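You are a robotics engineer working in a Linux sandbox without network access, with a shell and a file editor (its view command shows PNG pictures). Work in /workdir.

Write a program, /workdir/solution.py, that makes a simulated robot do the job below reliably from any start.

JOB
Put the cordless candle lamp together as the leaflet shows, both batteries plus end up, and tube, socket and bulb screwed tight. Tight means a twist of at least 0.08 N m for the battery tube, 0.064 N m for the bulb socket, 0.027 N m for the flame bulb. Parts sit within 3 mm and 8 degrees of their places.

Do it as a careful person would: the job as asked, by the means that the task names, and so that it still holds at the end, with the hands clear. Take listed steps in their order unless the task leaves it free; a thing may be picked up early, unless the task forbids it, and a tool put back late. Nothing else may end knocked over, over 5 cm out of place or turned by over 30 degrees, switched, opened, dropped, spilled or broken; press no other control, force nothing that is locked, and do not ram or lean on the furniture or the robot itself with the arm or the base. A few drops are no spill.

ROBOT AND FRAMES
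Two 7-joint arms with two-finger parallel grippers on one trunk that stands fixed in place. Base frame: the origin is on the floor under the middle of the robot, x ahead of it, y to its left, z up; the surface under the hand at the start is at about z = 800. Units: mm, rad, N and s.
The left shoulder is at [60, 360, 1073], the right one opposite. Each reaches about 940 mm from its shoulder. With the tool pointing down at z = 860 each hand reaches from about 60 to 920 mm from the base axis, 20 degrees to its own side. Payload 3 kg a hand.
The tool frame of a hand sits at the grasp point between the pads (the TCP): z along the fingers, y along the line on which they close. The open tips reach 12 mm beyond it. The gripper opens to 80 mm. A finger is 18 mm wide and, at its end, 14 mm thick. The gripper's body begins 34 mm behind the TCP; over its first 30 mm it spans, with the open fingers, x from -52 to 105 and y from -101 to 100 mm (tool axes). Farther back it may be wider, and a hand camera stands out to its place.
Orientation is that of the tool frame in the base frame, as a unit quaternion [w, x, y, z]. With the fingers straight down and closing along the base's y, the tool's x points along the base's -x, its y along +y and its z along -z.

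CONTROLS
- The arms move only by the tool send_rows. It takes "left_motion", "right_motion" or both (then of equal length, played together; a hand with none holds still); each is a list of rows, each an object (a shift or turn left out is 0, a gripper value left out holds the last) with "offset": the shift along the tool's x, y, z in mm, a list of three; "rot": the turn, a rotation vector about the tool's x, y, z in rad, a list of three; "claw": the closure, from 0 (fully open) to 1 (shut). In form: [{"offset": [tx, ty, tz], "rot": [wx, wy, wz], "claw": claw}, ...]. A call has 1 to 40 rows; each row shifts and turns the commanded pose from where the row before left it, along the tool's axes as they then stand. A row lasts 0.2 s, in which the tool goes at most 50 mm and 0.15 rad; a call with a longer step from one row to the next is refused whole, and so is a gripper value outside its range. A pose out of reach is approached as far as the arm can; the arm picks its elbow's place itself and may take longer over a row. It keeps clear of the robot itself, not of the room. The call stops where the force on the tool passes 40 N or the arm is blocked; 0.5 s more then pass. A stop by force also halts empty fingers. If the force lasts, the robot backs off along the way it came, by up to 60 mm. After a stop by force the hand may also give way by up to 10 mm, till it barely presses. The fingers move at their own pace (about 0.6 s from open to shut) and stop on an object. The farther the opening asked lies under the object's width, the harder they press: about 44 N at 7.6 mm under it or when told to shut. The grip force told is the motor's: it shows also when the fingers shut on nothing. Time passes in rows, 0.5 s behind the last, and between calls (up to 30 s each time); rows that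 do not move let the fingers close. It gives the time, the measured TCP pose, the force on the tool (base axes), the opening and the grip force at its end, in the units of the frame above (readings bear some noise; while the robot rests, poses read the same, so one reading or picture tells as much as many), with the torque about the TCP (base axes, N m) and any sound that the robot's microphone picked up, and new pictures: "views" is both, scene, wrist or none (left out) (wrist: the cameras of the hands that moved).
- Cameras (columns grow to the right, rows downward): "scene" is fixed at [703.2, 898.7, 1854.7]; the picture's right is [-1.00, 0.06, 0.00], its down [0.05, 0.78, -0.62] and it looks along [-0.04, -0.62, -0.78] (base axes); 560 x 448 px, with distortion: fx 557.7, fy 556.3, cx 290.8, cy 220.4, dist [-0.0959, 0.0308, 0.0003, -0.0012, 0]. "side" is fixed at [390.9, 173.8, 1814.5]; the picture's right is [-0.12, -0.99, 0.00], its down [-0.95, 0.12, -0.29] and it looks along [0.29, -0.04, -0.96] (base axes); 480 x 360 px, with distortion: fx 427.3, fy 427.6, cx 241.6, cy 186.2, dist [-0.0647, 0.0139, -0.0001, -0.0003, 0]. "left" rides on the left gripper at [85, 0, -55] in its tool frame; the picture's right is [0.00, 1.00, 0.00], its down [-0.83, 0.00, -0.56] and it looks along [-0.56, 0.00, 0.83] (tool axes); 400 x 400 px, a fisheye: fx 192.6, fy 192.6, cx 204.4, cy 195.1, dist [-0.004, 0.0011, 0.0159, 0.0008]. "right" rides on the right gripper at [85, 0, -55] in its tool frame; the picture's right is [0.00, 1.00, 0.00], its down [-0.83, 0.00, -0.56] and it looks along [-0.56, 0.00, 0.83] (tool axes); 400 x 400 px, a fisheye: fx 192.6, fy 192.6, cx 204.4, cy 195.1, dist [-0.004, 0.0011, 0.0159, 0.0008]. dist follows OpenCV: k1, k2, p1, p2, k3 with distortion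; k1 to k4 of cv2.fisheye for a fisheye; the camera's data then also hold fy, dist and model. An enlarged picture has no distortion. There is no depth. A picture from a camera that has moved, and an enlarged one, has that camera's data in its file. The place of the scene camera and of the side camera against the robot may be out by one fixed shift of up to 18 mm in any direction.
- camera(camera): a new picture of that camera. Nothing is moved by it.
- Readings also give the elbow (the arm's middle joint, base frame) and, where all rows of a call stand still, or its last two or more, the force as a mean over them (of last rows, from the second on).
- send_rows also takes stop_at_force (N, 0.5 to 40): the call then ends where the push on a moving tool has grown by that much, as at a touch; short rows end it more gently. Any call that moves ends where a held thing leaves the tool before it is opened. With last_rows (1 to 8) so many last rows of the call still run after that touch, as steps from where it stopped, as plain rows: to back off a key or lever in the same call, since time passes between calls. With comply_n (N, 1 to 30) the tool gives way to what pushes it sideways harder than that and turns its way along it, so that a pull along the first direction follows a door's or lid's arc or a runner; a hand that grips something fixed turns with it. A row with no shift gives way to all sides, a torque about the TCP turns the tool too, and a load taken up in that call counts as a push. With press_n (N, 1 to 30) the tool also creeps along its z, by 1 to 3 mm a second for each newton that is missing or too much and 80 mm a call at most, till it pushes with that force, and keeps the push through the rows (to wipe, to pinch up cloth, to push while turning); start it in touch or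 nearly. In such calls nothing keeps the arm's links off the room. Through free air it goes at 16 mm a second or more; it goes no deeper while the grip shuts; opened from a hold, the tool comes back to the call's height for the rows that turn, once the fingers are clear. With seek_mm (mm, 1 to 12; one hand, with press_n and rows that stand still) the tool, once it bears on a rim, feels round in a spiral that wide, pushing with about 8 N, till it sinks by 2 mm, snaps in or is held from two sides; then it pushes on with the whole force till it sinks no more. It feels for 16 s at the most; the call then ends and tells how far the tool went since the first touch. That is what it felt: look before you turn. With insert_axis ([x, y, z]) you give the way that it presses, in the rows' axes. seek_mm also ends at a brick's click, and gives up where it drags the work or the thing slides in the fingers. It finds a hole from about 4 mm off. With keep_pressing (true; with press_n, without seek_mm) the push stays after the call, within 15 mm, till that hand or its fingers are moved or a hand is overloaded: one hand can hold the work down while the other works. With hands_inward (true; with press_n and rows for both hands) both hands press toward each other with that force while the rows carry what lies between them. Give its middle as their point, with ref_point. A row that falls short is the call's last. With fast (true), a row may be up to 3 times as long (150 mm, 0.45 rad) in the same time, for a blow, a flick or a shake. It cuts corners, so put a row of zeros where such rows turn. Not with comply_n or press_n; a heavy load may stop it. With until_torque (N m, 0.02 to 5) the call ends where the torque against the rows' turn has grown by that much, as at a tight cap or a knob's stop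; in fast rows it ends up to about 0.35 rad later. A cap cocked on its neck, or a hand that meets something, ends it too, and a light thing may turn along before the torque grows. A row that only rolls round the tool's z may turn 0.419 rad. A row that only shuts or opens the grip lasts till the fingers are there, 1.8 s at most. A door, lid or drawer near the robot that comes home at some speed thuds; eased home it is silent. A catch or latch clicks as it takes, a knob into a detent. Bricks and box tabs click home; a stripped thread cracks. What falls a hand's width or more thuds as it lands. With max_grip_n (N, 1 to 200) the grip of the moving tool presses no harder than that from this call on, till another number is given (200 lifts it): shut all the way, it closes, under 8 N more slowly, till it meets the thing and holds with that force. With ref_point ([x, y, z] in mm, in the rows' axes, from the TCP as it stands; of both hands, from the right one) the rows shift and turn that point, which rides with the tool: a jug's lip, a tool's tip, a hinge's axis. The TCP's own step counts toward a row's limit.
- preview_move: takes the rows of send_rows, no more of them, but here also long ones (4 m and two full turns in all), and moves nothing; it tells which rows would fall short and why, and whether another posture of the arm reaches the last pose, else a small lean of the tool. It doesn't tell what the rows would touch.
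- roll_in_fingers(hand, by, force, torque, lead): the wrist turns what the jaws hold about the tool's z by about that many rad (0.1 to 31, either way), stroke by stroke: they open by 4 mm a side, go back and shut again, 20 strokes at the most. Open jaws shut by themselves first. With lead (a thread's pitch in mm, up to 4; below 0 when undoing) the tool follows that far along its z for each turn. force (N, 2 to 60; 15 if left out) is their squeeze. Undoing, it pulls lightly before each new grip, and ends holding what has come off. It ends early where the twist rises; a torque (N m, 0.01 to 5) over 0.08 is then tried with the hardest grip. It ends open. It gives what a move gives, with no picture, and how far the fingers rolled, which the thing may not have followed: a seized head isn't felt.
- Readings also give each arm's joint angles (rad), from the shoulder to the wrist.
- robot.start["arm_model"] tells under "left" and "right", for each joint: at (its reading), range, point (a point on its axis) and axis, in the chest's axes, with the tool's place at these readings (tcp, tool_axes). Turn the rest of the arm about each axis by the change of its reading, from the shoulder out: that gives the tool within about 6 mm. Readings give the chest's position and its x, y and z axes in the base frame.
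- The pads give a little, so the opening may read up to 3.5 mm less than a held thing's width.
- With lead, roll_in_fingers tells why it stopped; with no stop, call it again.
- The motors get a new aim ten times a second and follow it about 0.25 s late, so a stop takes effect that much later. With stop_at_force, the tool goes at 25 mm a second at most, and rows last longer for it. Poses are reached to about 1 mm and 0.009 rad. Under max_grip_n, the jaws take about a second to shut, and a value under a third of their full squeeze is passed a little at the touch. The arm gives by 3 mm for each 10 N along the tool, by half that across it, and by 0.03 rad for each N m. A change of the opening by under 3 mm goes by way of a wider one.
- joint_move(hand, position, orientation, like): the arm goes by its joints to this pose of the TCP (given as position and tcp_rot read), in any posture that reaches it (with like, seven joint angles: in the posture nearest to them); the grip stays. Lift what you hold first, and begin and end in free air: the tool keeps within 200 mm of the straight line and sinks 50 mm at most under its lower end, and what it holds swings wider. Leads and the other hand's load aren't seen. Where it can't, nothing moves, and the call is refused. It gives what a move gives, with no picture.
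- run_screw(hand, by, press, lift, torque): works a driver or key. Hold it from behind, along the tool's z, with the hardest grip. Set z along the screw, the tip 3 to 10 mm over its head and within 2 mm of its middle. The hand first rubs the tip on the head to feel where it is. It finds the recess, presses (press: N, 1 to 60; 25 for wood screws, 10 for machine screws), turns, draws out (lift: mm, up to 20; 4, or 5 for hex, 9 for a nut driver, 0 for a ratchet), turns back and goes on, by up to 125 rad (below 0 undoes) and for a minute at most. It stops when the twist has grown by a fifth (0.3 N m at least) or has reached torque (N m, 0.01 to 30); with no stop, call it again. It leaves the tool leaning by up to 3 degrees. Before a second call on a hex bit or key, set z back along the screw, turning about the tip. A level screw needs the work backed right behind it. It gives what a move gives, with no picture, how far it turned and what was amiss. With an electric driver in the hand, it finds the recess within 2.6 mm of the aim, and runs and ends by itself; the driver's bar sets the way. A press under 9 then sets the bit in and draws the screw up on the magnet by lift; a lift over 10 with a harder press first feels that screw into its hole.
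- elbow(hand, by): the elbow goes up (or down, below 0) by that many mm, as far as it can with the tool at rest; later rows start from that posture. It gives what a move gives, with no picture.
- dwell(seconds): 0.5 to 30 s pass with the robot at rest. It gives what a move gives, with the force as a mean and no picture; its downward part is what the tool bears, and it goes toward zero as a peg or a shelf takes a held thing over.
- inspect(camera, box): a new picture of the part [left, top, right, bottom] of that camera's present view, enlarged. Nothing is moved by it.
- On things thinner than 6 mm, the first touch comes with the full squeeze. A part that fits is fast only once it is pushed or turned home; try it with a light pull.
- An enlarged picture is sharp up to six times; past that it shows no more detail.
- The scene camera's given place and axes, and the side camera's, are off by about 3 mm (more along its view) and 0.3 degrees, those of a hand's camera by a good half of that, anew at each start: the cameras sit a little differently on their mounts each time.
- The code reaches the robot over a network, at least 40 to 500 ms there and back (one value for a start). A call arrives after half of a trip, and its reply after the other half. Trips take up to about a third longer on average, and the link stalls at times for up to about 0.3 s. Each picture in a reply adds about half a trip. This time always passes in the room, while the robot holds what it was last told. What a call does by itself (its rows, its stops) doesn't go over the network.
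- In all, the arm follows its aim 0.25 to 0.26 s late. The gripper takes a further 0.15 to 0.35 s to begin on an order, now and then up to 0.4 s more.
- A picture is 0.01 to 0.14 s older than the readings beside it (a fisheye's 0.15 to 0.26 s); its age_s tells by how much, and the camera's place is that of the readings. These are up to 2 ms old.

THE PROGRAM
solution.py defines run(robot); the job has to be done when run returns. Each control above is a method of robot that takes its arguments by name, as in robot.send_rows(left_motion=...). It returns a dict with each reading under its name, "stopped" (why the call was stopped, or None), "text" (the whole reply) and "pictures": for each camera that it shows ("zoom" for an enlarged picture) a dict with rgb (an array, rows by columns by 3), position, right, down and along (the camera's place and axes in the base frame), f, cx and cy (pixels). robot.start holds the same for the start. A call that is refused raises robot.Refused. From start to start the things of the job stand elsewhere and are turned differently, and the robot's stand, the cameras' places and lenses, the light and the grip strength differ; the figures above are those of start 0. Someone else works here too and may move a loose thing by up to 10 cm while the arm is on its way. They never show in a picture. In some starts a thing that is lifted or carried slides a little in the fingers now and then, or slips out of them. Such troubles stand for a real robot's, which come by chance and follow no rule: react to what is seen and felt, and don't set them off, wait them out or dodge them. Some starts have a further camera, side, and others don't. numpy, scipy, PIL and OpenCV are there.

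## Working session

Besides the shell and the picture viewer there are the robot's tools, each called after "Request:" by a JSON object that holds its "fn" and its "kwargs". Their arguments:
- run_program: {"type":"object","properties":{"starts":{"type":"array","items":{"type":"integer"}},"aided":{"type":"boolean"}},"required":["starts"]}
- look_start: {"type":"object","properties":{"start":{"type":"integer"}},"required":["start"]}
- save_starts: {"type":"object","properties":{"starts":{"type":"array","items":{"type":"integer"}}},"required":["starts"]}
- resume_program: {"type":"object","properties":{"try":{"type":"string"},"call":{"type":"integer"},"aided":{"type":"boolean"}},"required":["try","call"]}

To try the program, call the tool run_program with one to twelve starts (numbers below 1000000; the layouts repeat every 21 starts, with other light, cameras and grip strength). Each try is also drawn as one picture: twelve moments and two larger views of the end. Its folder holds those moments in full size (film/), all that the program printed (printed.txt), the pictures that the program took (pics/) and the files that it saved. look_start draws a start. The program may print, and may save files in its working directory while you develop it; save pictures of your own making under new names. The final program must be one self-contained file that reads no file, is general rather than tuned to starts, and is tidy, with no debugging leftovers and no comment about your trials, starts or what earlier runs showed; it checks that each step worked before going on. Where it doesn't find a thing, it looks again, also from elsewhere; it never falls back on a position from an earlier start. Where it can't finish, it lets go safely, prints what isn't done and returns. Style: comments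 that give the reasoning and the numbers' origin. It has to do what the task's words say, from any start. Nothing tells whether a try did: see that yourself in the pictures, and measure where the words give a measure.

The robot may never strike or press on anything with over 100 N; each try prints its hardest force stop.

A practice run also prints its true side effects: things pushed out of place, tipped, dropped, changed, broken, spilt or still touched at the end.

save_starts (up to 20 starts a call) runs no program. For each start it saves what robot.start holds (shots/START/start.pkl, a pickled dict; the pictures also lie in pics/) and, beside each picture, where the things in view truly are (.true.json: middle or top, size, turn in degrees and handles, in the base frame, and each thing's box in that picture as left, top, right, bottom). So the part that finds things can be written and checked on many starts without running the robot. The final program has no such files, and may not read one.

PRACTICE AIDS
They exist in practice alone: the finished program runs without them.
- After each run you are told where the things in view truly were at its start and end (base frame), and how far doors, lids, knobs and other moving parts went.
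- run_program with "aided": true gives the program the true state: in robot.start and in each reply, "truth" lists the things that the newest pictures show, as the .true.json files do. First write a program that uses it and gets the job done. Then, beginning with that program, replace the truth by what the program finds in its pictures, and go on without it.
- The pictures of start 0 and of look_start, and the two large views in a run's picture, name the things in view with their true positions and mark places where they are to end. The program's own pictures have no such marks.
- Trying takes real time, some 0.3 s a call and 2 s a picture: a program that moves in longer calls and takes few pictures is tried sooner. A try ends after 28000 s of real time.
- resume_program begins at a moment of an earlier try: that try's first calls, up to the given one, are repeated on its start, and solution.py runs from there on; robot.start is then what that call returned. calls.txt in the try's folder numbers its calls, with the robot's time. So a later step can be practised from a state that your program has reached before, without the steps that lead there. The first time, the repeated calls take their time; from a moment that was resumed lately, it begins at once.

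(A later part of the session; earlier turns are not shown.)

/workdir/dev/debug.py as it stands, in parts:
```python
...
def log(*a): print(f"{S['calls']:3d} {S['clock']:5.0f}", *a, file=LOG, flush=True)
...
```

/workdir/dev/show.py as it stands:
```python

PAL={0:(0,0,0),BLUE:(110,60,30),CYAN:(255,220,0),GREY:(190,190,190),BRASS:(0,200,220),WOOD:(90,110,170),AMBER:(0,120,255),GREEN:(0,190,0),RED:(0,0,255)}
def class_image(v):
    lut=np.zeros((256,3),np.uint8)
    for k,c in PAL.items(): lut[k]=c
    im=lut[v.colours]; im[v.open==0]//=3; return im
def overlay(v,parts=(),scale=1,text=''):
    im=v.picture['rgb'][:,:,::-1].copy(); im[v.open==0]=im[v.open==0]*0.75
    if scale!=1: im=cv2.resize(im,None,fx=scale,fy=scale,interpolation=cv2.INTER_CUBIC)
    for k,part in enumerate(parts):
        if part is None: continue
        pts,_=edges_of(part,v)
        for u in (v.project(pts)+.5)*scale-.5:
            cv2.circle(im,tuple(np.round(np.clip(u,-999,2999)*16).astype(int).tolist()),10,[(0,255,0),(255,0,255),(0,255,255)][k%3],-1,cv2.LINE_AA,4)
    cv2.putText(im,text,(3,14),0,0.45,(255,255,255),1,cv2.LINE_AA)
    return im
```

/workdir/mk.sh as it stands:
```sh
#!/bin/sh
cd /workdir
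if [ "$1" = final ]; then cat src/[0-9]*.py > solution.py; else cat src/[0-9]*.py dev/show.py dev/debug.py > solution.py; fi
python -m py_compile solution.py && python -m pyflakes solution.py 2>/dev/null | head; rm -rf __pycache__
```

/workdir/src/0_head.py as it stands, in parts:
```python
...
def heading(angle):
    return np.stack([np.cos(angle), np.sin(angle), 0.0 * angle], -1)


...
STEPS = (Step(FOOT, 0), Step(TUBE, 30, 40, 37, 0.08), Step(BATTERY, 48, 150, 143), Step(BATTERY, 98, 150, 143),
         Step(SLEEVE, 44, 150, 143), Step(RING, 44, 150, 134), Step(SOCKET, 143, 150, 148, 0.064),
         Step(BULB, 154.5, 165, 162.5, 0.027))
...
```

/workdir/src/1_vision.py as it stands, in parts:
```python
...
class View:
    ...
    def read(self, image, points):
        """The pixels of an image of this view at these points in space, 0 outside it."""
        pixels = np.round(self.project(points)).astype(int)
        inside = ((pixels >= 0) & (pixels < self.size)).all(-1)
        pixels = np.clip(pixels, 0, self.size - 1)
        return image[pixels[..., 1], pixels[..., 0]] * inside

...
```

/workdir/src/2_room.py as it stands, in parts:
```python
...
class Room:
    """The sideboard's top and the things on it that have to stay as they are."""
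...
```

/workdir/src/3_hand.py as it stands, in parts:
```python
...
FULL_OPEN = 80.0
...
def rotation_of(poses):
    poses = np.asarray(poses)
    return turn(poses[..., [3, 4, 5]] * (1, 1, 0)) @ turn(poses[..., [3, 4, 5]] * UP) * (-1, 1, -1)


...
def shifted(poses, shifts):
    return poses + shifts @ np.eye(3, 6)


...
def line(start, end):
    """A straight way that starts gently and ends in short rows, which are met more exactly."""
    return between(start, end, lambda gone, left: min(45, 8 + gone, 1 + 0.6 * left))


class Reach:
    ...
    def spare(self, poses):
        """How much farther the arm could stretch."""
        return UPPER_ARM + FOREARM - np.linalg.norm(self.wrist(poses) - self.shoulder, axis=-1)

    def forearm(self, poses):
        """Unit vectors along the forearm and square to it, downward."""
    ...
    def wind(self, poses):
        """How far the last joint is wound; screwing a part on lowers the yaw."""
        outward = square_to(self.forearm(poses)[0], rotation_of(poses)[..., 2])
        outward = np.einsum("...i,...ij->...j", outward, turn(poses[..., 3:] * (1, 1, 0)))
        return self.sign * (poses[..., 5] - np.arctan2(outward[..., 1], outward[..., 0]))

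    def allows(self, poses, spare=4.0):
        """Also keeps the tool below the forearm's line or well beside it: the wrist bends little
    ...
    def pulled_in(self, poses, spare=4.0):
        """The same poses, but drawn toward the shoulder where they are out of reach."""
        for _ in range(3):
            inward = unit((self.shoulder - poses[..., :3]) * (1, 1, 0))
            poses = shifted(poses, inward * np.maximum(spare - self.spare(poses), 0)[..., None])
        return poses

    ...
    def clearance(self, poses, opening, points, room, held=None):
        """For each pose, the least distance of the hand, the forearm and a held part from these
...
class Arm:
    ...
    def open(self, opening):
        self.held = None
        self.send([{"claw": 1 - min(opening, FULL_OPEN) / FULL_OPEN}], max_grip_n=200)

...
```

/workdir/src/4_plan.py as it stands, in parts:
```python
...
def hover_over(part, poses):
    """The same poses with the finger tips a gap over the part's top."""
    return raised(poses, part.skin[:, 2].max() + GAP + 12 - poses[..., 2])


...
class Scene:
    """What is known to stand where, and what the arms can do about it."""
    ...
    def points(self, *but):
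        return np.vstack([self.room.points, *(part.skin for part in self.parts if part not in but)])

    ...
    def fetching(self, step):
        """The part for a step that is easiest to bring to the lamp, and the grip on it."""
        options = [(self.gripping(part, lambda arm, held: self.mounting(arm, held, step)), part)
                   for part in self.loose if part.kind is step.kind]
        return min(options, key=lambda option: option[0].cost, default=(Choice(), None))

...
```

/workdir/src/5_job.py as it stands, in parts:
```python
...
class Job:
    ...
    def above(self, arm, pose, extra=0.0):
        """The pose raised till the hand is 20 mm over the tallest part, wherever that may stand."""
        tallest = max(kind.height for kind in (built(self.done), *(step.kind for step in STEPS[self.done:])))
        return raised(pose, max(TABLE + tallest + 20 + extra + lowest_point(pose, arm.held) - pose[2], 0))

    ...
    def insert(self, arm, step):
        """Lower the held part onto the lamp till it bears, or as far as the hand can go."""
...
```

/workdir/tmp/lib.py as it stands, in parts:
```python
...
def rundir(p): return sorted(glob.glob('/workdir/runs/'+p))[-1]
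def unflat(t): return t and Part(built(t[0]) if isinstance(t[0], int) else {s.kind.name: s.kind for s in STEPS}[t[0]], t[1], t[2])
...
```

```bash
cd /workdir; awk '$1>=186 && $1<=256' runs/020_start71/log.txt | cut -c1-300 | head -90
```

```text
186   376 #39 v36 fit_place lamp moved [ 1.4 -0.2  0. ] s=0.62 like=0.94/1.00 err [0.3 0.4 0. ] tilt 0/0 local [  1.3  -0.6 191.8] 0.4
186   376 #40 v36 fit_slide bulb socket moved [0.  0.  0.2] s=0.59 like=0.93/1.00 err [0.3 0.4 0.2] tilt 0/0 local [ 0.4 -0.8 48.6] 0.4
186   376 > add flame bulb
186   376 > fetch flame bulb
188   382   . l n=23  [ 448.8  479.3 1130.7] F [ 1.   0.1 -0.8] Tz 0.02 w 45.8 j7 -0.18 
190   390   . r n=34 {'views': 'wrist'} [ 893.6 -165.2 1000.9] F [ 0.6 -1.  -0.1] Tz 0.02 w 40.5 j7 -2.75 
190   390 > grip right flame bulb [894.13, -165.55, 829.1, 0.02, -0.52, 3.18]
191   392   . r n=8  [ 894.2 -165.2  885.9] F [-0.8 -0.1 -0.1] Tz 0.03 w 40.5 j7 -2.69 
192   392 #41 v38 fit_place flame bulb moved [-0.4  0.4  0. ] s=0.69 like=0.81/1.00 err [-0.8 -0.1  0.5] tilt 0/0 local [-42.1   0.3  74.7] -30.1
193   394   . r n=4  [ 894.3 -166.3  878.3] F [1.2 0.3 0.1] Tz 0.00 w 40.5 j7 -2.68 ['the right forearm leant on something, up to 9 N']
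194   395   . r n=3  [ 894.7 -165.7  877.9] F [ 0.3  0.1 -0.4] Tz 0.03 w 40.5 j7 -2.68 ['the right forearm leant on something, up to 18 N']
195   396   . r n=3  [ 894.3 -165.3  877.3] F [-0.7  0.2  1.4] Tz 0.01 w 40.5 j7 -2.68 ['the right forearm leant on something, up to 24 N']
196   398   . r n=11 {'stop_at_force': 4.0} [ 897.5 -165.1  880. ] F [ 0.2 -0.1 -0.4] Tz -0.03 w 40.5 j7 -2.68 ['the right forearm leant on something, up to 46 N', 'hardest press of base, trunk or arm so far: 45 N', 'stopped in row 3 (right hand): the arm was blocked (forearm on something outside); 
197   399   . r n=3  [ 894.4 -166.   877. ] F [-0.6  0.1  0.9] Tz -0.01 w 40.5 j7 -2.68 ['the right forearm leant on something, up to 11 N', 'hardest press of base, trunk or arm so far: 45 N']
197   399 ! trouble in grip the fingers met something on the way down to the flame bulb
197   399 ! trouble in fetch the fingers met something on the way down to the flame bulb
197   399 ! trouble in add the fingers met something on the way down to the flame bulb
197   399 > survey 
199   407   . r n=39 {'views': 'wrist'} [ 732.  -329.2 1129.3] F [ 0.1 -0.5  0.5] Tz -0.01 w 79.7 j7 0.01 ['the right forearm leant on something, up to 10 N', 'hardest press of base, trunk or arm so far: 45 N']
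203   411   . r n=13 {'views': 'wrist'} [ 710.6  -89.4 1129.4] F [-0.2  0.2  0.7] Tz -0.02 w 79.7 j7 0.37 ['hardest press of base, trunk or arm so far: 45 N']
207   415   . r n=18  [ 449.9 -479.2 1130.2] F [-0.2 -0.1  0.9] Tz 0.00 w 79.7 j7 -0.11 ['hardest press of base, trunk or arm so far: 45 N']
209   420   . l n=18 {'views': 'wrist'} [ 708.3  108.8 1130.4] F [-0.6  0.8  0. ] Tz -0.01 w 79.4 j7 0.39 ['hardest press of base, trunk or arm so far: 45 N']
213   424   . l n=13 {'views': 'wrist'} [ 699.6  349.5 1130.1] F [0.2 0.8 0.1] Tz 0.01 w 79.4 j7 0.01 ['hardest press of base, trunk or arm so far: 45 N']
215   424 spot lamp in v39+7 0.84 [ 656.  -106.3  800. ] [0. 0. 1.] err [0.  0.7 0. ] tilt 0/0
215   424 spot flame bulb in v39+7 0.71 [ 896.9 -166.9  800. ] [0. 0. 1.] err [ 0.9 -1.9  0.5] tilt 0/0
215   424 > add flame bulb
215   424 > fetch flame bulb
217   432   . l n=14  [ 450.4  480.1 1129.7] F [0.  0.4 0.2] Tz -0.01 w 79.4 j7 -0.22 ['hardest press of base, trunk or arm so far: 45 N']
219   440   . r n=34 {'views': 'wrist'} [ 895.6 -167.3  999.3] F [-0.3  0.6 -0.5] Tz -0.01 w 40.4 j7 -2.91 ['hardest press of base, trunk or arm so far: 45 N']
219   440 > grip right flame bulb [895.43, -166.92, 829.1, 0.02, -0.52, 3.18]
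220   442   . r n=8  [ 894.6 -167.3  884.4] F [0.  0.2 0.4] Tz -0.06 w 40.4 j7 -2.90 ['hardest press of base, trunk or arm so far: 45 N']
221   442 #42 v48 fit_place flame bulb moved [-1.7  1.7  0. ] s=0.65 like=0.80/1.00 err [-0.8 -0.2  0.5] tilt 0/0 local [-41.6  -1.8  73.4] -30.0
222   444   . r n=4  [ 895.6 -165.3  880.6] F [ 0.7  0.1 -0.3] Tz -0.04 w 40.4 j7 -2.89 ['the right forearm leant on something, up to 15 N', 'hardest press of base, trunk or arm so far: 45 N']
223   445   . r n=3  [ 894.6 -165.2  880. ] F [-0.4 -1.4 -0.4] Tz 0.02 w 40.4 j7 -2.91 ['the right forearm leant on something, up to 27 N', 'hardest press of base, trunk or arm so far: 45 N']
224   446   . r n=3  [ 895.9 -164.5  881.4] F [ 0.6 -0.1  0. ] Tz -0.01 w 40.4 j7 -2.90 ['the right forearm leant on something, up to 40 N', 'hardest press of base, trunk or arm so far: 45 N', 'stopped in row 3 (right hand): the arm was blocked (forearm on something outside); the commanded pose is n
224   446 ! trouble in grip the right arm was stopped: stopped in row 3 (right hand): the arm was blocked (forearm on something outside); the commanded pose is now the measured one
224   446 ! trouble in fetch the right arm was stopped: stopped in row 3 (right hand): the arm was blocked (forearm on something outside); the commanded pose is now the measured one
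224   446 ! trouble in add the right arm was stopped: stopped in row 3 (right hand): the arm was blocked (forearm on something outside); the commanded pose is now the measured one
224   446 > survey 
226   454   . r n=38 {'views': 'wrist'} [ 664.5 -296.9 1130.1] F [ 0.1 -0.1 -0.2] Tz 0.04 w 79.4 j7 0.04 ['the right forearm leant on something, up to 6 N', 'hardest press of base, trunk or arm so far: 45 N']
230   458   . r n=13 {'views': 'wrist'} [ 644.7  -55.8 1129.9] F [ 0.  -0.5 -1. ] Tz 0.00 w 79.4 j7 0.38 ['hardest press of base, trunk or arm so far: 45 N']
234   462   . r n=18  [ 450.1 -479.2 1130.6] F [ 0.   0.1 -0.4] Tz 0.00 w 79.4 j7 0.13 ['hardest press of base, trunk or arm so far: 45 N']
236   466   . l n=16 {'views': 'wrist'} [ 641.7  143.3 1129.9] F [-0.4  1.2  0.4] Tz 0.02 w 79.4 j7 0.38 ['hardest press of base, trunk or arm so far: 45 N']
240   470   . l n=13 {'views': 'wrist'} [ 632.5  383.  1130.5] F [-0.4 -0.1  0.3] Tz 0.00 w 79.4 j7 -0.04 ['hardest press of base, trunk or arm so far: 45 N']
242   470 spot lamp in v49+7 0.88 [ 655.8 -106.1  800. ] [0. 0. 1.] err [-0.2  0.9  0. ] tilt 0/0
242   470 spot flame bulb in v49+7 0.70 [ 897.4 -166.1  800. ] [0. 0. 1.] err [ 1.4 -1.1  0.5] tilt 0/0
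242   470 > add flame bulb
242   470 > fetch flame bulb
244   478   . l n=12  [ 450.   479.8 1129.2] F [-0.9  0.8  0.4] Tz 0.00 w 79.4 j7 -0.24 ['hardest press of base, trunk or arm so far: 45 N']
246   486   . r n=34 {'views': 'wrist'} [ 896.3 -167.   998.2] F [-1.1  0.5  1.1] Tz -0.01 w 40.6 j7 -2.48 ['hardest press of base, trunk or arm so far: 45 N']
246   486 > grip right flame bulb [895.86, -166.14, 829.1, 0.02, -0.52, 3.18]
247   488   . r n=8  [ 896.1 -167.5  884.7] F [0.3 0.  0.5] Tz 0.00 w 40.6 j7 -2.42 ['hardest press of base, trunk or arm so far: 45 N']
248   488 #43 v58 fit_place flame bulb moved [-2.  1.  0.] s=0.56 like=0.79/1.00 err [-0.6 -0.1  0.5] tilt 0/0 local [-42.8  -2.   73.1] -29.8
249   490   . r n=4  [ 893.3 -164.7  874.5] F [-0.2  0.6 -0.5] Tz 0.00 w 40.6 j7 -2.40 ['hardest press of base, trunk or arm so far: 45 N']
250   492   . r n=11 {'stop_at_force': 4.0} [ 893.1 -165.   829.7] F [-0.6  0.3 -0.2] Tz -0.01 w 40.6 j7 -2.38 ['hardest press of base, trunk or arm so far: 45 N']
251   494   . r n=1 {'max_grip_n': 30.0} [ 893.  -165.   829.8] F [-0.3 -0.7  0.8] Tz 0.05 w 20.1 j7 -2.38 ['hardest press of base, trunk or arm so far: 45 N']
251   494 > insert right flame bulb
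252   494   . preview right hand would fall short: row 9, 10, 11 (row 9: joint 1 at its end (1 is at the shoulder); short by 32.0 mm and 0.227 rad; another posture of the arm reaches the last pose)
253   494   . preview right hand would fall short: row 10, 11, 12 (row 10: joint 1 at its end (1 is at the shoulder); short by 26.0 mm and 0.192 rad; another posture of the arm reaches the last pose)
254   494   . preview right hand would fall short: row 11, 12 (row 11: joint 1 at its end (1 is at the shoulder); short by 6.0 mm and 0.14 rad; another posture of the arm reaches the last pose)
255   494   . preview right hand would fall short: row 9, 10, 11, 12, 13 (row 9: joint 1 at its end (1 is at the shoulder); short by 33.0 mm and 0.227 rad; another posture of the arm reaches the last pose)
256   494   . preview right hand would fall short: row 8, 9, 10, 11, 12, 13, 14 (row 8: joint 1 at its end (1 is at the shoulder); short by 20.0 mm and 0.157 rad; another posture of the arm reaches the last pose)
```

```bash
cd /workdir; ls runs/020_start71 | grep -v '^[fv][0-9]' ; sed -n '188,200p' runs/020_start71/calls.txt | cut -c1-300; cat runs/020_start71/printed.txt | cut -c1-400; ls runs/020_start71/film; python - <<'E'
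import pickle
s=pickle.load(open('shots/3/start.pkl','rb'))
import pprint
pprint.pprint(s['arm_model'],width=200,compact=True)
print([k for k in s])
E
```

```text
calls.txt
film
film.png
log.txt
pics
printed.txt
solution.py
state_111.pkl
state_128.pkl
state_145.pkl
state_186.pkl
state_215.pkl
state_242.pkl
state_35.pkl
state_76.pkl
state_93.pkl
188 382.3 s send_rows
189 382.4 s preview_move
190 390.2 s send_rows
191 392.5 s send_rows
192 392.6 s inspect
193 394.0 s send_rows
194 395.2 s send_rows
195 396.4 s send_rows
196 397.5 s send_rows
197 398.7 s send_rows
198 398.8 s preview_move
199 407.1 s send_rows
200 407.2 s inspect
flame bulb: the fingers met something on the way down to the flame bulb
flame bulb: the right arm was stopped: stopped in row 3 (right hand): the arm was blocked (forearm on something outside); the commanded pose is now the measured one
flame bulb: the right arm has no free way to [ 659.  -81. 1010.]
Not done: the right arm has no free way to [ 659.  -81. 1010.]
robot time 505 s, calls 266, real 729 s
00_0s.png
01_53s.png
02_71s.png
03_96s.png
04_116s.png
05_147s.png
06_178s.png
07_230s.png
08_276s.png
09_342s.png
10_407s.png
11_505s.png
{'left': {'at': [0.21363, -0.04416, 0.0939, 2.07869, 0.00454, 1.10671, 0.30491],
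          'axis': [[0.0, 0.0, -1.0], [0.212, 0.9773, 0.0], [0.0431, -0.0093, -0.999], [0.3026, 0.9531, 0.0041], [-0.8529, 0.2689, 0.4475], [0.3007, 0.9537, 0.0001], [-0.0001, 0.0, 1.0]],
          'point': [[60.0, 360.0, 0.0], [60.0, 360.0, 0.0], [46.4, 363.0, 315.7], [124.9, 338.0, 319.3], [487.6, 223.3, 221.2], [487.6, 223.3, 221.2], [571.5, 196.8, 114.2]],
          'range': [[-2.86234, 2.86234], [-1.72788, 1.72788], [-2.86234, 2.86234], [0.10472, 3.03687], [-2.86234, 2.86234], [-0.57596, 3.12414], [-3.64774, 2.07694]],
          'slides': [False, False, False, False, False, False, False],
          'tcp': [571.5, 196.8, 14.2],
          'tool_axes': [[-1.0, 0.0005, -0.0001], [0.0005, 1.0, 0.0], [0.0001, 0.0, -1.0]]},
 'right': {'at': [-0.00506, -0.35936, 0.06074, 2.33298, 0.02321, 1.16745, 0.04311],
           'axis': [[0.0, 0.0, 1.0], [0.0051, 1.0, 0.0], [-0.3517, 0.0018, 0.9361], [-0.0518, 0.9984, -0.0214], [0.9189, 0.0393, -0.3925], [-0.0427, 0.9991, 0.0], [0.0, 0.0, -1.0]],
           'point': [[60.0, -360.0, 0.0], [60.0, -360.0, 0.0], [-51.1, -359.4, 295.8], [26.0, -354.8, 324.8], [411.1, -336.4, 249.9], [411.1, -336.4, 249.9], [499.0, -332.7, 142.9]],
           'range': [[-2.86234, 2.86234], [-1.72788, 1.72788], [-2.86234, 2.86234], [0.10472, 3.03687], [-2.86234, 2.86234], [-0.57596, 3.12414], [-3.64774, 2.07694]],
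           'slides': [False, False, False, False, False, False, False],
           'tcp': [499.0, -332.7, 42.9],
           'tool_axes': [[-1.0, 0.0004, 0.0], [0.0004, 1.0, 0.0], [0.0, 0.0, -1.0]]}}
['stopped', 'text', 'clock', 'left_position', 'left_tcp_rot', 'left_force', 'left_ft_torque', 'left_grip_width', 'left_gripper_force', 'left_joint angles', 'left_elbow', 'right_position', 'right_tcp_rot', 'right_force', 'right_ft_torque', 'right_grip_width', 'right_gripper_force', 'right_joint angles', 'right_elbow', 'chest position', 'chest axes', 'pictures', 'arm_model']
```

```bash
cd /workdir; cat > solution.py <<'E'
import numpy as np
def run(robot):
    s=robot.start
    for k in ('right_position','right_tcp_rot','right_joint angles','right_elbow'): print(k,s[k])
    r=robot.camera(camera='scene')
    try: r=robot.camera(camera='side')
    except Exception as e: print(e)
    for by in (60,60):
        r=robot.elbow(hand='right',by=by)
        print(r['text'][:100].replace('\n',' '), r['right_joint angles'], r['right_elbow'])
    r=robot.camera(camera='scene')
E
```

```text
(no output)
```

Request:
{"fn": "resume_program", "kwargs": {"try": "020_start71", "call": 192, "aided": true}}

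```text
start 71: the program ran to its end; ended at 385 s after 5 calls; force stops 0; side effects: none; picture: runs/021_start71/film.png
truly, at the start (base frame, mm): weighted lamp foot middle [666.0, 190.0, 820.0], turned 109.0 degrees; battery middle [640.0, -273.0, 825.0], turned 1.0 degrees; battery middle [832.0, -403.0, 825.0], turned -54.0 degrees; candle sleeve middle [734.0, -130.0, 848.0], turned -22.0 degrees; holly ring middle [633.0, 2.0, 808.0], turned 136.0 degrees; battery tube middle [801.0, -154.0, 860.0], turned 170.0 degrees; bulb socket middle [731.0, -58.0, 811.0], turned 173.0 degrees; flame bulb middle [896.0, -165.0, 829.0], turned -177.0 degrees; drilled parts block middle [730.0, -350.0, 810.0], turned -90.0 degrees; leaflet middle [889.0, 170.0, 933.0], turned -90.0 degrees
truly, at the end (base frame, mm): weighted lamp foot middle [733.0, -91.0, 834.0], turned -13.0 degrees; battery middle [640.0, -273.0, 825.0], turned 1.0 degrees; battery middle [691.0, 179.0, 807.0], turned 118.0 degrees; candle sleeve middle [737.0, -147.0, 848.0], turned -8.0 degrees; holly ring middle [633.0, 2.0, 808.0], turned 136.0 degrees; battery tube middle [738.0, -115.0, 900.0], turned 44.0 degrees; bulb socket middle [732.0, -57.0, 811.0], turned 173.0 degrees; flame bulb middle [896.0, -165.0, 829.0], turned -177.0 degrees; drilled parts block middle [730.0, -350.0, 810.0], turned -90.0 degrees; leaflet middle [893.0, 170.0, 933.0], turned -89.0 degrees
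truly, parts that move: top wrapping sideboard drawer slides from 0 (shut) to 308 (open) mm: 0 at the start, 0 to 0 on the way, 0 at the end; middle wrapping sideboard drawer slides from 0 (shut) to 308 (open) mm: 0 at the start, 0 to 0 on the way, 0 at the end; right wrapping sideboard door turns from 0 (shut) to 108 (open) degrees: 0 at the start, 0 to 0 on the way, 0 at the end
right_position [440.3, -283.0, 1094.7]
right_tcp_rot [0.051, -0.004, 0.998, -0.036]
right_joint angles [0.243, -0.564, -0.005, 2.58, -0.11, 1.045, 0.281]
right_elbow [-36.8, -383.4, 1385.2]
clock: 383.9 left_position: [655.4, -203.7, 921.0] left_tcp_rot: [0.024, 0.929, -0.367, 0.029] left_ [0.243, -0.564, -0.005, 2.58, -0.11, 1.045, 0.281] [-36.8, -383.4, 1385.2]
clock: 384.8 left_position: [655.4, -203.7, 921.0] left_tcp_rot: [0.024, 0.929, -0.367, 0.029] left_ [0.243, -0.564, -0.005, 2.58, -0.11, 1.045, 0.281] [-36.8, -383.4, 1385.2]
```

View /workdir/runs/020_start71/film.png

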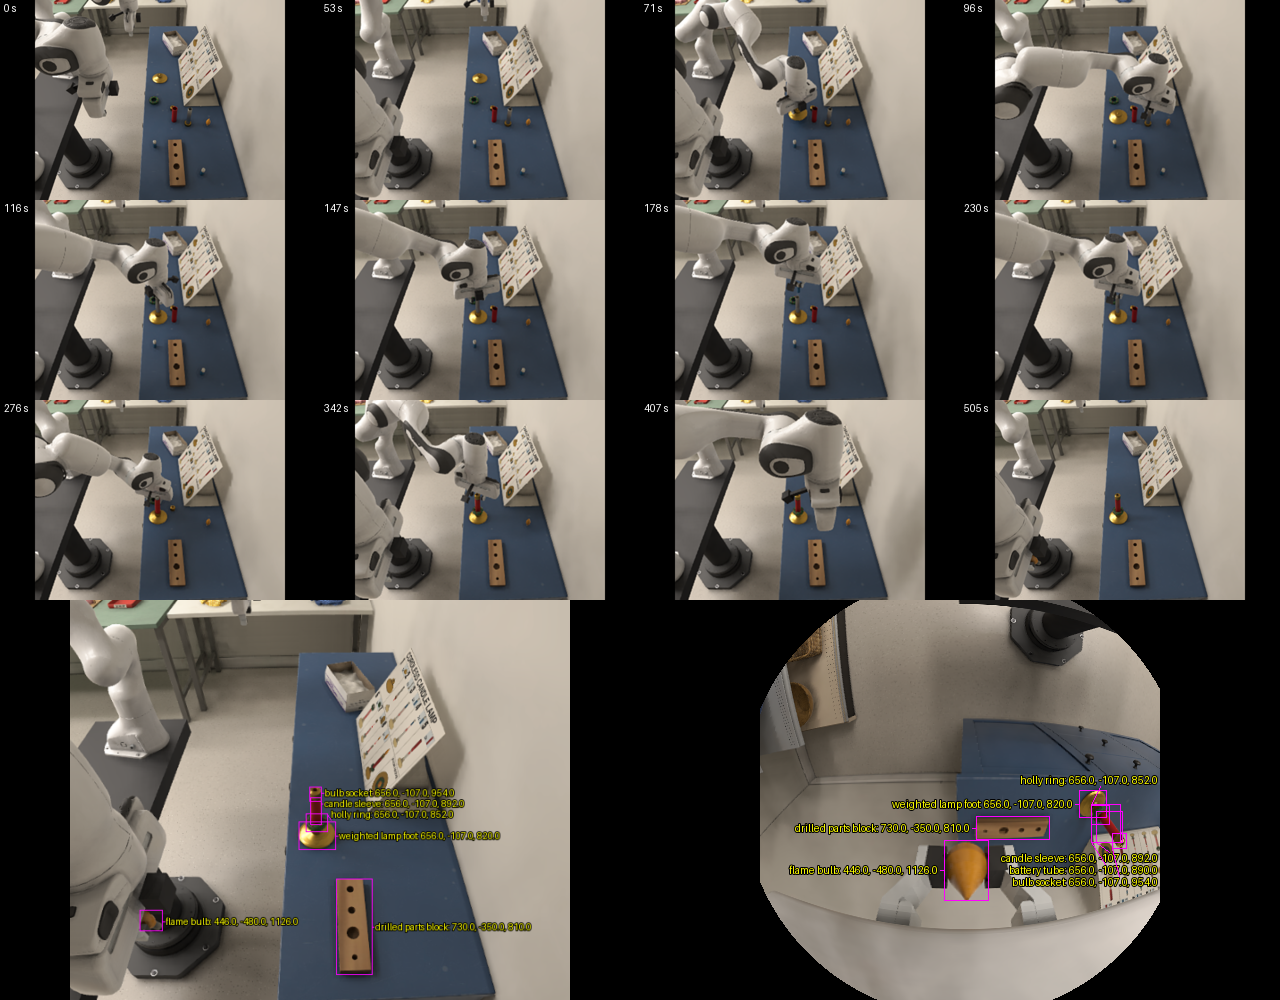

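```bash
cd /workdir; ./mk.sh; awk '$1>=144 && $1<=162' runs/020_start69/log.txt | cut -c1-330; echo; awk '$1>=70 && $1<=90' runs/020_start69/log.txt | cut -c1-330
```

```text
145   308   . l n=15 {'views': 'wrist'} [599.1 274.  982.6] F [-0.1 -0.5 -0.1] Tz -0.01 w 46.2 j7 -0.86 
145   308 > grip left bulb socket [597.11, 273.55, 814.0, -0.0, -0.0, -1.02]
146   311   . l n=9  [596.5 272.3 847.8] F [-0.2  0.4 -0.1] Tz 0.03 w 46.2 j7 -0.83 
147   311 #38 v32 fit_place bulb socket moved [ 0.6 -1.3  0. ] s=0.57 like=0.87/1.00 err [-0.3  0.2  0. ] tilt 0/0 local [-0.5  0.9 47.7] -0.1
148   313   . l n=4  [597.  272.2 837.3] F [0.4 0.4 0.9] Tz -0.03 w 46.2 j7 -0.83 
149   314   . l n=6 {'stop_at_force': 4.0} [599.  271.8 813.5] F [-0.1 -0.2  0.5] Tz 0.02 w 46.2 j7 -0.84 
150   317   . l n=1 {'max_grip_n': 30.0} [598.9 271.9 813.6] F [-0.2 -0.6 -0.5] Tz 0.01 w 25.4 j7 -0.84 ['stopped in row 1 (left hand): the held thing left the tool; the commanded pose is now the measured one']
150   317 > insert left bulb socket
152   324   . l n=29  [713.7 -44.6 979.1] F [-0.2 -0.2  0.1] Tz -0.02 w 25.4 j7 -2.12 
153   324 #39 v33 fit_slide bulb socket moved [-0.  -0.  -0.2] s=0.54 like=0.91/0.71 err [-1.3 -0.5  0.2] tilt 0/1 local [-0.  -0.  13.8] -0.0
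153   324 #40 v33 fit_swing bulb socket moved [-0.1 -0.  -0.2] s=0.54 like=0.92/0.71 err [-1.3 -0.5  0.2] tilt 1/1 local [-0.1 -0.  13.8] -0.5
153   324 #41 v33 fit_place lamp moved [-0.4 -0.6  0. ] s=0.51 like=0.91/0.80 err [-0.9 -0.5  0. ] tilt 0/0 local [ 24.7  -0.8 178.9] 0.3
154   326   . l n=5  [737.1 -36.4 972.4] F [ 0.1 -1.  -0.1] Tz 0.02 w 25.4 j7 -2.16 
155   327   . l n=3  [736.7 -36.5 966.8] F [ 0.5 -0.4 -0.6] Tz 0.03 w 25.4 j7 -2.15 
156   329   . l n=6 {'stop_at_force': 4.0} [737.1 -36.3 963.8] F [ 0.1 -0.4  0.6] Tz -0.03 w 25.4 j7 -2.15 ["stopped in row 6 (left hand): the force on the tool changed by as much as was asked; the commanded pose now lies on the row's line, as far along as the tool got"]
157   346   . l n=2 {'press_n': 6, 'seek_mm': 3} [736.4 -36.6 958.6] F [-2.7 -0.5  7.3] Tz 0.01 w 25.4 j7 -2.13 ['the left tool went since the first touch: [-0.8, -0.2, -4.8]']
157   346 > screw left bulb socket
158   348   . l n=1 {'max_grip_n': 200} [736.2 -36.7 958.5] F [-0.3 -0.3 -1.2] Tz 0.02 w 46.3 j7 -2.13 
159   350   . l n=6  [737.  -35.5 990.2] F [ 0.1 -0.3 -0.2] Tz 0.00 w 46.3 j7 -2.15 
160   351   . l n=3  [737.3 -36.7 994.3] F [-0.1  0.2  0.4] Tz 0.04 w 46.3 j7 -2.15 
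162   358   . l n=27  [ 451.7  480.3 1131.9] F [0.3 0.3 0.4] Tz 0.00 w 46.3 j7 -0.29 

 70   159   . r n=21  [ 741.7  -17.2 1010.6] F [-0.8 -0.4 -0.4] Tz -0.01 w 13.1 j7 -0.77 
 71   159 #8 v15 fit_slide battery moved [-0. -0. -1.] s=0.51 like=0.90/0.84 err [ 0.8  1.9 -0.8] tilt 0/1 local [-0.  -0.  47.2] 0.0
 71   159 #9 v15 fit_swing battery moved [-0.2 -0.7 -1. ] s=0.53 like=0.90/0.84 err [ 0.7  1.6 -0.8] tilt 1/1 local [ 0.8 -0.  47.2] 1.0
 71   159 #10 v15 fit_place lamp moved [-0.   0.1  0. ] s=0.52 like=0.85/0.81 err [-0.7 -0.1  0. ] tilt 0/0 local [ 18.5   0.6 210.5] -0.1
 72   161   . r n=5  [ 736.7  -34.9 1006.9] F [-0.2  0.9 -0.2] Tz -0.01 w 13.1 j7 -0.78 
 73   162   . r n=3  [ 736.8  -34.5 1000.3] F [-0.4 -0.9 -0.7] Tz 0.00 w 13.1 j7 -0.78 
 74   164   . r n=10 {'stop_at_force': 4.0} [737.6 -35.9 996.4] F [-0.2 -0.6  0.4] Tz 0.03 w 13.1 j7 -0.78 ["stopped in row 5 (right hand): the force on the tool changed by as much as was asked; the commanded pose now lies on the row's line, as far along as the tool got"]
 75   181   . r n=2 {'press_n': 6, 'seek_mm': 3} [737.8 -34.6 995.3] F [0.7 2.8 5.7] Tz 0.00 w 13.2 j7 -0.78 ['the right tool went since the first touch: [0.1, 1.2, -1.1]']
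 76   182   . r n=4  [ 736.3  -37.2 1007.1] F [0.3 0.2 0.1] Tz 0.03 w 13.2 j7 -0.78 
 77   184   . r n=3  [ 738.   -33.4 1010.4] F [ 1.   0.9 -0.5] Tz 0.01 w 13.2 j7 -0.79 
 77   184 ! trouble in insert the battery does not go on
 77   184 ! trouble in add the battery does not go on
 77   184 > add battery
 77   184 > insert right battery
 79   186   . r n=9  [ 741.6  -16.7 1012.4] F [-0.3  0.4  0. ] Tz 0.01 w 13.2 j7 -0.77 
 80   186 #11 v16 fit_slide battery moved [0.  0.  1.5] s=0.43 like=0.76/0.82 err [ 0.8  3.3 -0.5] tilt 0/5 local [-0.  -0.  45.8] 0.0
 80   186 #12 v16 fit_swing battery moved [-1.2 -4.6  1.2] s=0.56 like=0.89/0.83 err [ 0.3  1.4 -1. ] tilt 6/5 local [ 4.7 -0.  46.1] 6.3
 82   189   . r n=8  [ 744.7  -18.  1011. ] F [-0.6 -0.1 -0.8] Tz -0.02 w 13.2 j7 -0.62 
 83   189 #13 v17 fit_slide battery moved [0.  0.  0.1] s=0.56 like=0.89/0.83 err [ 1.1  1.2 -0.5] tilt 0/1 local [ 4.7 -0.  46. ] 6.3
 83   189 #14 v17 fit_slide battery moved [ 0.   0.  -0.4] s=0.47 like=0.81/0.83 err [ 1.9  3.  -0.9] tilt 6/1 local [ 0.   0.  46.8] 0.0
 83   189 #15 v17 fit_swing battery moved [0.  0.1 0. ] s=0.56 like=0.89/0.83 err [ 1.1  1.2 -0.5] tilt 0/1 local [ 4.7 -0.  46.1] 6.2
 83   189 #16 v17 fit_place lamp moved [ 0.  -1.1  0. ] s=0.55 like=0.88/0.74 err [-0.7 -0.2  0. ] tilt 0/0 local [ 41.7   0.6 207.6] 5.9
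 84   191   . r n=5  [ 737.2  -35.6 1004.1] F [-0.4 -0.9  0. ] Tz 0.02 w 13.2 j7 -0.64 
 85   193   . r n=3  [736.1 -36.7 999.8] F [-0.1 -0.4 -0.6] Tz 0.02 w 13.2 j7 -0.64 
 86   194   . r n=10 {'stop_at_force': 4.0} [735.7 -37.3 995.7] F [0.3 0.4 0.9] Tz 0.00 w 13.2 j7 -0.64 ["stopped in row 6 (right hand): the force on the tool changed by as much as was asked; the commanded pose now lies on the row's line, as far along as the tool got"]
 87   199   . r n=2 {'press_n': 6, 'seek_mm': 3} [737.1 -35.6 963.2] F [-0.9  0.4  0.9] Tz -0.02 w 13.2 j7 -0.65 ['the right tool went since the first touch: [0.9, 0.6, -31.4]', 'stopped in row 2 (right hand): it sank and bears again, or is held from two sides; the commanded pose is now the measured one']
 88   201   . r n=1 {'max_grip_n': 200} [737.1 -35.6 963.1] F [-1.5  1.1 -1.2] Tz 0.01 w 34.4 j7 -0.65 
 88   201 > confirm right battery
 89   202   . r n=4  [738.1 -36.4 976.5] F [ 0.4 -0.2 -0.7] Tz -0.01 w 34.4 j7 -0.65 
 90   202 #17 v18 fit_place lamp moved [-1.  -0.9  0. ] s=0.55 like=0.81/1.00 err [-0.9  0.1  0. ] tilt 0/0 local [ 20.7   1.1 174.9] 6.6
 90   202 #18 v18 fit_slide battery moved [0. 0. 0.] s=0.00 like=0.11/1.00 err [-0.9 -0.9  0. ] tilt 0/0 local [ 15.2   1.4 127.2] 6.6
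 90   202 > add battery
 90   202 > fetch battery
```

```bash
cd /workdir; cat > tmp/moved.py <<'E'
import sys,glob,re,pickle,numpy as np
L=pickle.load(open('/workdir/tmp/layouts.pkl','rb'))
for d in sorted(glob.glob('/workdir/runs/'+sys.argv[1])):
    s=int(d.split('start')[-1])%21
    if s not in L: continue
    T=L[s]; out=[]
    try: lines=open(d+'/log.txt').read().splitlines()
    except: continue
    for l in lines:
        m=re.search(r'spot (.*?) in v\S+ (\S+) \[(.*?)\]',l)
        if m and m[1]!='lamp':
            p=np.array(m[3].split(),float); name={'foot':'weighted lamp foot'}.get(m[1],m[1])
            e=min(np.linalg.norm(p[:2]-t['centre'][:2]) for t in T if t['name']==name)
            if e>6: out.append(f'{l[:3]}:{m[1]} {e:.0f} ({m[2]})')
    print(d.split('/')[-1],out)
E
python tmp/moved.py '0[12]*' | grep -v '\[\]' | cut -c1-250
```

```text
016_start0 [' 58:battery tube 98 (0.86)', ' 78:battery tube 98 (0.89)']
019_start7 ['124:battery 37 (0.04)', '144:battery 110 (0.01)']
020_start75 ['136:candle sleeve 7 (0.78)']
020_start81 [' 88:battery 298 (0.00)', '125:battery 306 (0.00)', '145:battery 330 (0.03)']
```

```bash
cd /workdir; cat >> tmp/lib.py <<'E'
class FR: start=pickle.load(open('/workdir/shots/3/start.pkl','rb'))
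def load_state(d,call):
    S=pickle.load(open(f'{d}/state_{call}.pkl','rb')); job=Job(FR); job.done=S['done']
    room=Room.__new__(Room); room.__dict__.update(S['room'])
    for arm,a in zip(job.arms,S['arms']):
        a=dict(a); arm.reach.shoulder=a.pop('shoulder'); a['held']=unflat(a['held']); arm.__dict__.update(a); arm.can_follow=lambda p:True
    job.scene=Scene(job.arms,room,unflat(S['lamp']),[unflat(p) for p in S['loose']]); return job
E
ls runs/020_start66/state* runs/020_start74/state*; cat > tmp/d1.py <<'E'
exec(open('/workdir/tmp/lib.py').read())
np.set_printoptions(precision=2)
for run,call in (('020_start66',91),('020_start74',49)):
    import re
    calls=[int(re.findall(r'state_(\d+)',f)[0]) for f in glob.glob(rundir(run)+'/state*')]
    job=load_state(rundir(run),max(c for c in calls if c<=call+2)); sc=job.scene
    ch,part=sc.fetching(STEPS[job.done]); arm=ch.arm; print(ch.cost,arm.side,ch.pose,arm.aim,sc.room.back)
    goal=arm.reach.pulled_in(job.above(arm,hover_over(part,ch.pose))); print(goal,hover_over(part,ch.pose))
    for extra,inward in itertools.product((0,50),(None,0,120)):
        corners = [job.above(arm, pose, extra) for pose in (arm.aim, goal)]
        if inward is not None: corners.insert(1, shifted(np.mean(corners, 0) * (1, 1, 1, 0, 0, 1), -inward * heading(0.0)))
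        legs = [arm.reach.pulled_in(line(*ends)) for ends in itertools.pairwise([arm.aim, *corners, goal])]
        across = np.vstack(legs[1:-1])
        print(extra,inward,''.join('.' if a else 'x' for a in arm.reach.allows(across,0)),arm.reach.clearance(across, FULL_OPEN, sc.points(), sc.room, arm.held)[-14:].round())
    al,be=arm.reach.forearm(goal); print('bend',rotation_of(goal)[:,2]@be,arm.reach.spare(goal),arm.reach.wind(goal))
E
python tmp/d1.py
```

```text
runs/020_start66/state_111.pkl
runs/020_start66/state_132.pkl
runs/020_start66/state_37.pkl
runs/020_start66/state_76.pkl
runs/020_start66/state_93.pkl
runs/020_start74/state_114.pkl
runs/020_start74/state_132.pkl
runs/020_start74/state_149.pkl
runs/020_start74/state_166.pkl
runs/020_start74/state_183.pkl
runs/020_start74/state_20.pkl
runs/020_start74/state_222.pkl
runs/020_start74/state_49.pkl
runs/020_start74/state_69.pkl
104.97569364389689 right [ 953.8  -196.53  844.93   -0.01   -0.87    3.13] [ 836.06 -370.69  976.95    0.     -0.      1.89] 996.0
[ 953.8  -196.53  985.36   -0.01   -0.87    3.13] [ 953.8  -196.53  877.     -0.01   -0.87    3.13]
0 None .................. [12. 17. 28. 29. 23. 18. 15. 12. 10.  8.  8.  7.  7.  7.]
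0 0 ..................... [ 33.  29.  16.   5.  -5. -11. -10.  -8.  -5.  -2.   2.   6.   7.   7.]
0 120 ...................... [79. 68. 59. 56. 58. 52. 42. 34. 26. 19. 12.  9.  8.  7.]
50 None .................. [44. 43. 36. 29. 23. 18. 15. 12. 10.  8.  8.  7.  7.  7.]
50 0 ..................... [ 52.  39.  25.  13.   2.  -6. -10.  -8.  -5.  -2.   2.   6.   7.   7.]
50 120 ...................... [100.  96.  85.  73.  62.  52.  42.  34.  26.  19.  12.   9.   8.   7.]
bend 0.23102329945957026 24.0887040041074 2.4248985849444145
142.51598587562836 right [868.64 -42.87 908.93   0.68  -0.55   0.89] [ 449.64 -479.52 1130.32    0.      0.      0.  ] 948.0
[868.64 -42.87 994.18   0.68  -0.55   0.89] [868.64 -42.87 947.     0.68  -0.55   0.89]
0 None ................... [100. 100. 100. 100. 100. 100. 100.  87.  55.  26.  14.   9.   7.   7.]
0 0 .......................... [100. 100. 100. 100. 100. 100.  93.  71.  49.  28.  15.  10.   8.   7.]
0 120 ........................ [100. 100. 100. 100. 100. 100. 100. 100.  87.  53.  25.  14.   9.   7.]
50 None .................. [100. 100. 100. 100. 100. 100. 100. 100.  82.  49.  23.  13.   9.   7.]
50 0 .......................... [100. 100. 100. 100. 100. 100.  93.  71.  49.  28.  15.  10.   8.   7.]
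50 120 ........................ [100. 100. 100. 100. 100. 100. 100. 100.  87.  53.  25.  13.   9.   7.]
bend 0.21361884405847725 52.68947106011626 1.446579354224586
```

```bash
cd /workdir; for r in 63 64 76; do grep -h "until_torque\|> screw" runs/020_start$r/log.txt | sed -e "s/{'press_n': //; s/'until_torque': //; s/; the commanded.*//; s/(right hand)//; s/(left hand)//" | cut -c1-200; done | head -70
```

```text
 36    85 > screw right battery tube
 46   105   . r n=14 12.6, 0.15000000000000002} [711.5   8.1 942.4] F [-3.1 -1.7 11. ] Tz -0.02 w 18.6 j7 1.53 
 51   118   . r n=14 12.6, 0.15000000000000002} [711.4   8.2 941.7] F [-5.  -2.9 12.3] Tz -0.03 w 18.8 j7 1.58 
 56   132   . r n=14 12.6, 0.15000000000000002} [711.3   7.8 940.2] F [-0.4 -0.7 12.5] Tz -0.01 w 18.7 j7 1.60 
 61   144   . r n=14 12.6, 0.15000000000000002} [711.6   8.9 938.6] F [-1.5 -0.5  0.1] Tz 0.13 w 18.6 j7 0.36 ['stopped in row 11 : the torque grew by the amount asked
 62   146   . r n=11 12.6, 0.15000000000000002} [714.1   7.9 938.3] F [ 0.2 -0.7  0.5] Tz -0.01 w 18.5 j7 0.52 ['stopped in row 3 : the torque grew by the amount asked
149   312 > screw left bulb socket
150   314   . l n=7 10.68, 0.134} [713.6   7.6 958.6] F [-2.5  3.2  9. ] Tz 0.03 w 25.2 j7 -3.05 
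155   328   . l n=14 10.68, 0.134} [713.7   7.5 957.6] F [-1.4  0.7 11. ] Tz -0.01 w 25.1 j7 -3.06 
160   341   . l n=14 10.68, 0.134} [713.6   7.9 957.3] F [-3.8  2.2 11. ] Tz -0.03 w 25.1 j7 -3.06 
165   353   . l n=14 10.68, 0.134} [714.2   7.6 956.8] F [-4.7  1.7  9.7] Tz -0.03 w 25.0 j7 -3.06 
170   364   . l n=14 10.68, 0.134} [714.7   8.7 956.7] F [-0.3 -0.9  0.6] Tz 0.09 w 24.9 j7 0.39 ['stopped in row 5 : the torque grew by the amount asked
171   365   . l n=11 10.68, 0.134} [715.6   7.5 956.9] F [ 0.2 -0.7  1.2] Tz -0.02 w 24.8 j7 0.23 ['stopped in row 4 : the torque grew by the amount asked
190   401 > screw right flame bulb
191   404   . r n=8 6.24, 0.097} [716.8   8.5 988.7] F [-1.6 -0.8  6.3] Tz 0.01 w 19.6 j7 1.63 
196   417   . r n=14 6.24, 0.097} [717.4   6.8 987. ] F [-0.7  0.4  6.4] Tz -0.01 w 19.8 j7 1.66 
201   430   . r n=14 6.24, 0.097} [717.1   7.8 987.2] F [-2.5 -1.2  7. ] Tz -0.01 w 20.0 j7 1.67 
206   443   . r n=14 6.24, 0.097} [717.2   7.1 984.8] F [-1.1  0.4  5.3] Tz 0.03 w 19.5 j7 1.68 
211   453   . r n=14 6.24, 0.097} [716.3   7.6 985.4] F [-0.7  2.   0.5] Tz 0.03 w 19.9 j7 -2.03 ['stopped in row 4 : the torque grew by the amount asked
212   454   . r n=11 6.24, 0.097} [717.    7.3 985.4] F [2.6 0.3 1.1] Tz 0.03 w 19.9 j7 -1.86 ['stopped in row 4 : the torque grew by the amount asked
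 51   114 > screw right battery tube
 61   133   . r n=14 12.6, 0.15000000000000002} [607.4 188.8 943.7] F [-3.7  2.2 12.3] Tz -0.03 w 18.5 j7 1.71 
 66   146   . r n=14 12.6, 0.15000000000000002} [607.8 188.7 941.7] F [-3.1 -2.2 11.9] Tz -0.05 w 18.5 j7 1.71 
 71   158   . r n=14 12.6, 0.15000000000000002} [607.5 188.7 940.2] F [ 0.4  0.7 10.9] Tz -0.02 w 18.9 j7 1.70 
 76   171   . r n=14 12.6, 0.15000000000000002} [607.  189.5 939.2] F [-0.6  0.9  0.1] Tz 0.05 w 18.1 j7 0.56 ['stopped in row 11 : the torque grew by the amount asked
 77   172   . r n=11 12.6, 0.15000000000000002} [608.8 189.4 939.1] F [-0.9 -0.4  0.4] Tz -0.02 w 18.4 j7 0.62 ['stopped in row 3 : the torque grew by the amount asked
168   347 > screw left bulb socket
169   350   . l n=7 10.68, 0.134} [609.1 188.4 961.2] F [-4.3  2.3 10.9] Tz -0.01 w 24.8 j7 -3.08 
174   364   . l n=14 10.68, 0.134} [610.2 188.1 957.6] F [2.9 3.  8.4] Tz 0.00 w 25.7 j7 -3.11 
179   377   . l n=14 10.68, 0.134} [611.  188.7 957.8] F [ 2.9  2.6 11.5] Tz -0.06 w 24.7 j7 -3.13 
184   389   . l n=14 10.68, 0.134} [612.  189.7 956.8] F [-1.3  3.8  9.5] Tz 0.03 w 25.4 j7 -3.14 
189   399   . l n=14 10.68, 0.134} [611.7 189.2 956.8] F [-0.1  0.8  0.2] Tz 0.05 w 25.2 j7 0.34 ['stopped in row 5 : the torque grew by the amount asked
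190   400   . l n=11 10.68, 0.134} [612.7 189.7 956.9] F [-0.6  0.   2.1] Tz -0.01 w 25.2 j7 0.25 ['stopped in row 3 : the torque grew by the amount asked
209   436 > screw right flame bulb
210   439   . r n=10 6.24, 0.097} [615.2 190.4 989.9] F [-2.   1.5  6. ] Tz -0.03 w 19.6 j7 1.77 
215   452   . r n=14 6.24, 0.097} [614.4 191.3 988.4] F [-0.2 -2.3  3.9] Tz -0.01 w 19.9 j7 1.75 
220   465   . r n=14 6.24, 0.097} [615.1 190.7 987.9] F [-1.9 -0.8  6.1] Tz -0.04 w 19.7 j7 1.74 
225   479   . r n=14 6.24, 0.097} [614.7 190.5 985.3] F [-0.4 -1.6  5.2] Tz -0.01 w 19.7 j7 1.73 
230   488   . r n=14 6.24, 0.097} [615.4 190.7 985.6] F [ 0.4 -0.5  0.3] Tz 0.02 w 19.7 j7 -3.00 ['stopped in row 2 : the torque grew by the amount asked
231   490   . r n=11 6.24, 0.097} [615.6 190.8 985.4] F [ 0.2 -0.5  0.3] Tz -0.01 w 19.7 j7 -2.74 ['stopped in row 5 : the torque grew by the amount asked
 51   121 > screw right battery tube
 61   143   . r n=14 12.6, 0.15000000000000002} [636.8 131.8 943. ] F [-3.1 -1.7 12.4] Tz -0.03 w 18.7 j7 1.67 
 66   157   . r n=14 12.6, 0.15000000000000002} [637.  131.6 941.5] F [-0.6 -3.  11.4] Tz -0.04 w 18.3 j7 1.68 
 71   170   . r n=14 12.6, 0.15000000000000002} [637.2 131.5 940.2] F [-0.1 -1.4 12.8] Tz -0.03 w 18.8 j7 1.69 
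 76   184   . r n=14 12.6, 0.15000000000000002} [636.8 132.3 938.3] F [-1.7  0.4  0.8] Tz 0.03 w 18.6 j7 0.55 ['stopped in row 11 : the torque grew by the amount asked
 77   185   . r n=11 12.6, 0.15000000000000002} [638.6 132.  937.9] F [ 0.6 -0.5  1.1] Tz 0.00 w 18.6 j7 0.63 ['stopped in row 3 : the torque grew by the amount asked
169   374 > screw left bulb socket
179   395   . l n=14 10.68, 0.134} [640.1 131.1 959.3] F [-0.1  2.   9.4] Tz 0.00 w 24.4 j7 -3.09 
184   409   . l n=14 10.68, 0.134} [639.8 131.8 958.3] F [-3.9  2.8 11.6] Tz -0.02 w 25.4 j7 -3.09 
189   422   . l n=14 10.68, 0.134} [639.6 131.7 957.3] F [0.3 1.4 9.1] Tz -0.04 w 25.0 j7 -3.08 
194   435   . l n=14 10.68, 0.134} [639.5 132.1 956.9] F [ 0.1 -0.9  0.2] Tz 0.02 w 24.9 j7 -1.90 ['stopped in row 11 : the torque grew by the amount asked
195   437   . l n=11 10.68, 0.134} [639.5 131.7 957. ] F [-0.5  0.2  0.7] Tz -0.04 w 24.9 j7 -1.97 ['stopped in row 3 : the torque grew by the amount asked
212   472 > screw left flame bulb
213   475   . l n=7 6.24, 0.097} [638.5 131.2 987.4] F [ 1.2 -1.8  5.4] Tz 0.01 w 19.7 j7 -3.15 
218   489   . l n=14 6.24, 0.097} [639.2 131.3 987. ] F [-2.3 -0.1  5.8] Tz 0.00 w 20.1 j7 -3.15 
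223   502   . l n=14 6.24, 0.097} [638.5 131.1 985.4] F [-1.8  0.5  6.5] Tz 0.01 w 19.6 j7 -3.14 
228   515   . l n=14 6.24, 0.097} [639.4 130.7 983.7] F [-2.3  1.2  6.3] Tz -0.01 w 19.3 j7 -3.13 
233   526   . l n=14 6.24, 0.097} [638.1 130.7 984.1] F [ 1.  -0.2  0. ] Tz 0.03 w 19.4 j7 0.52 ['stopped in row 5 : the torque grew by the amount asked
234   528   . l n=11 6.24, 0.097} [638.6 130.6 983.9] F [-0.5  0.4  0.1] Tz -0.03 w 19.4 j7 0.30 ['stopped in row 5 : the torque grew by the amount asked
```

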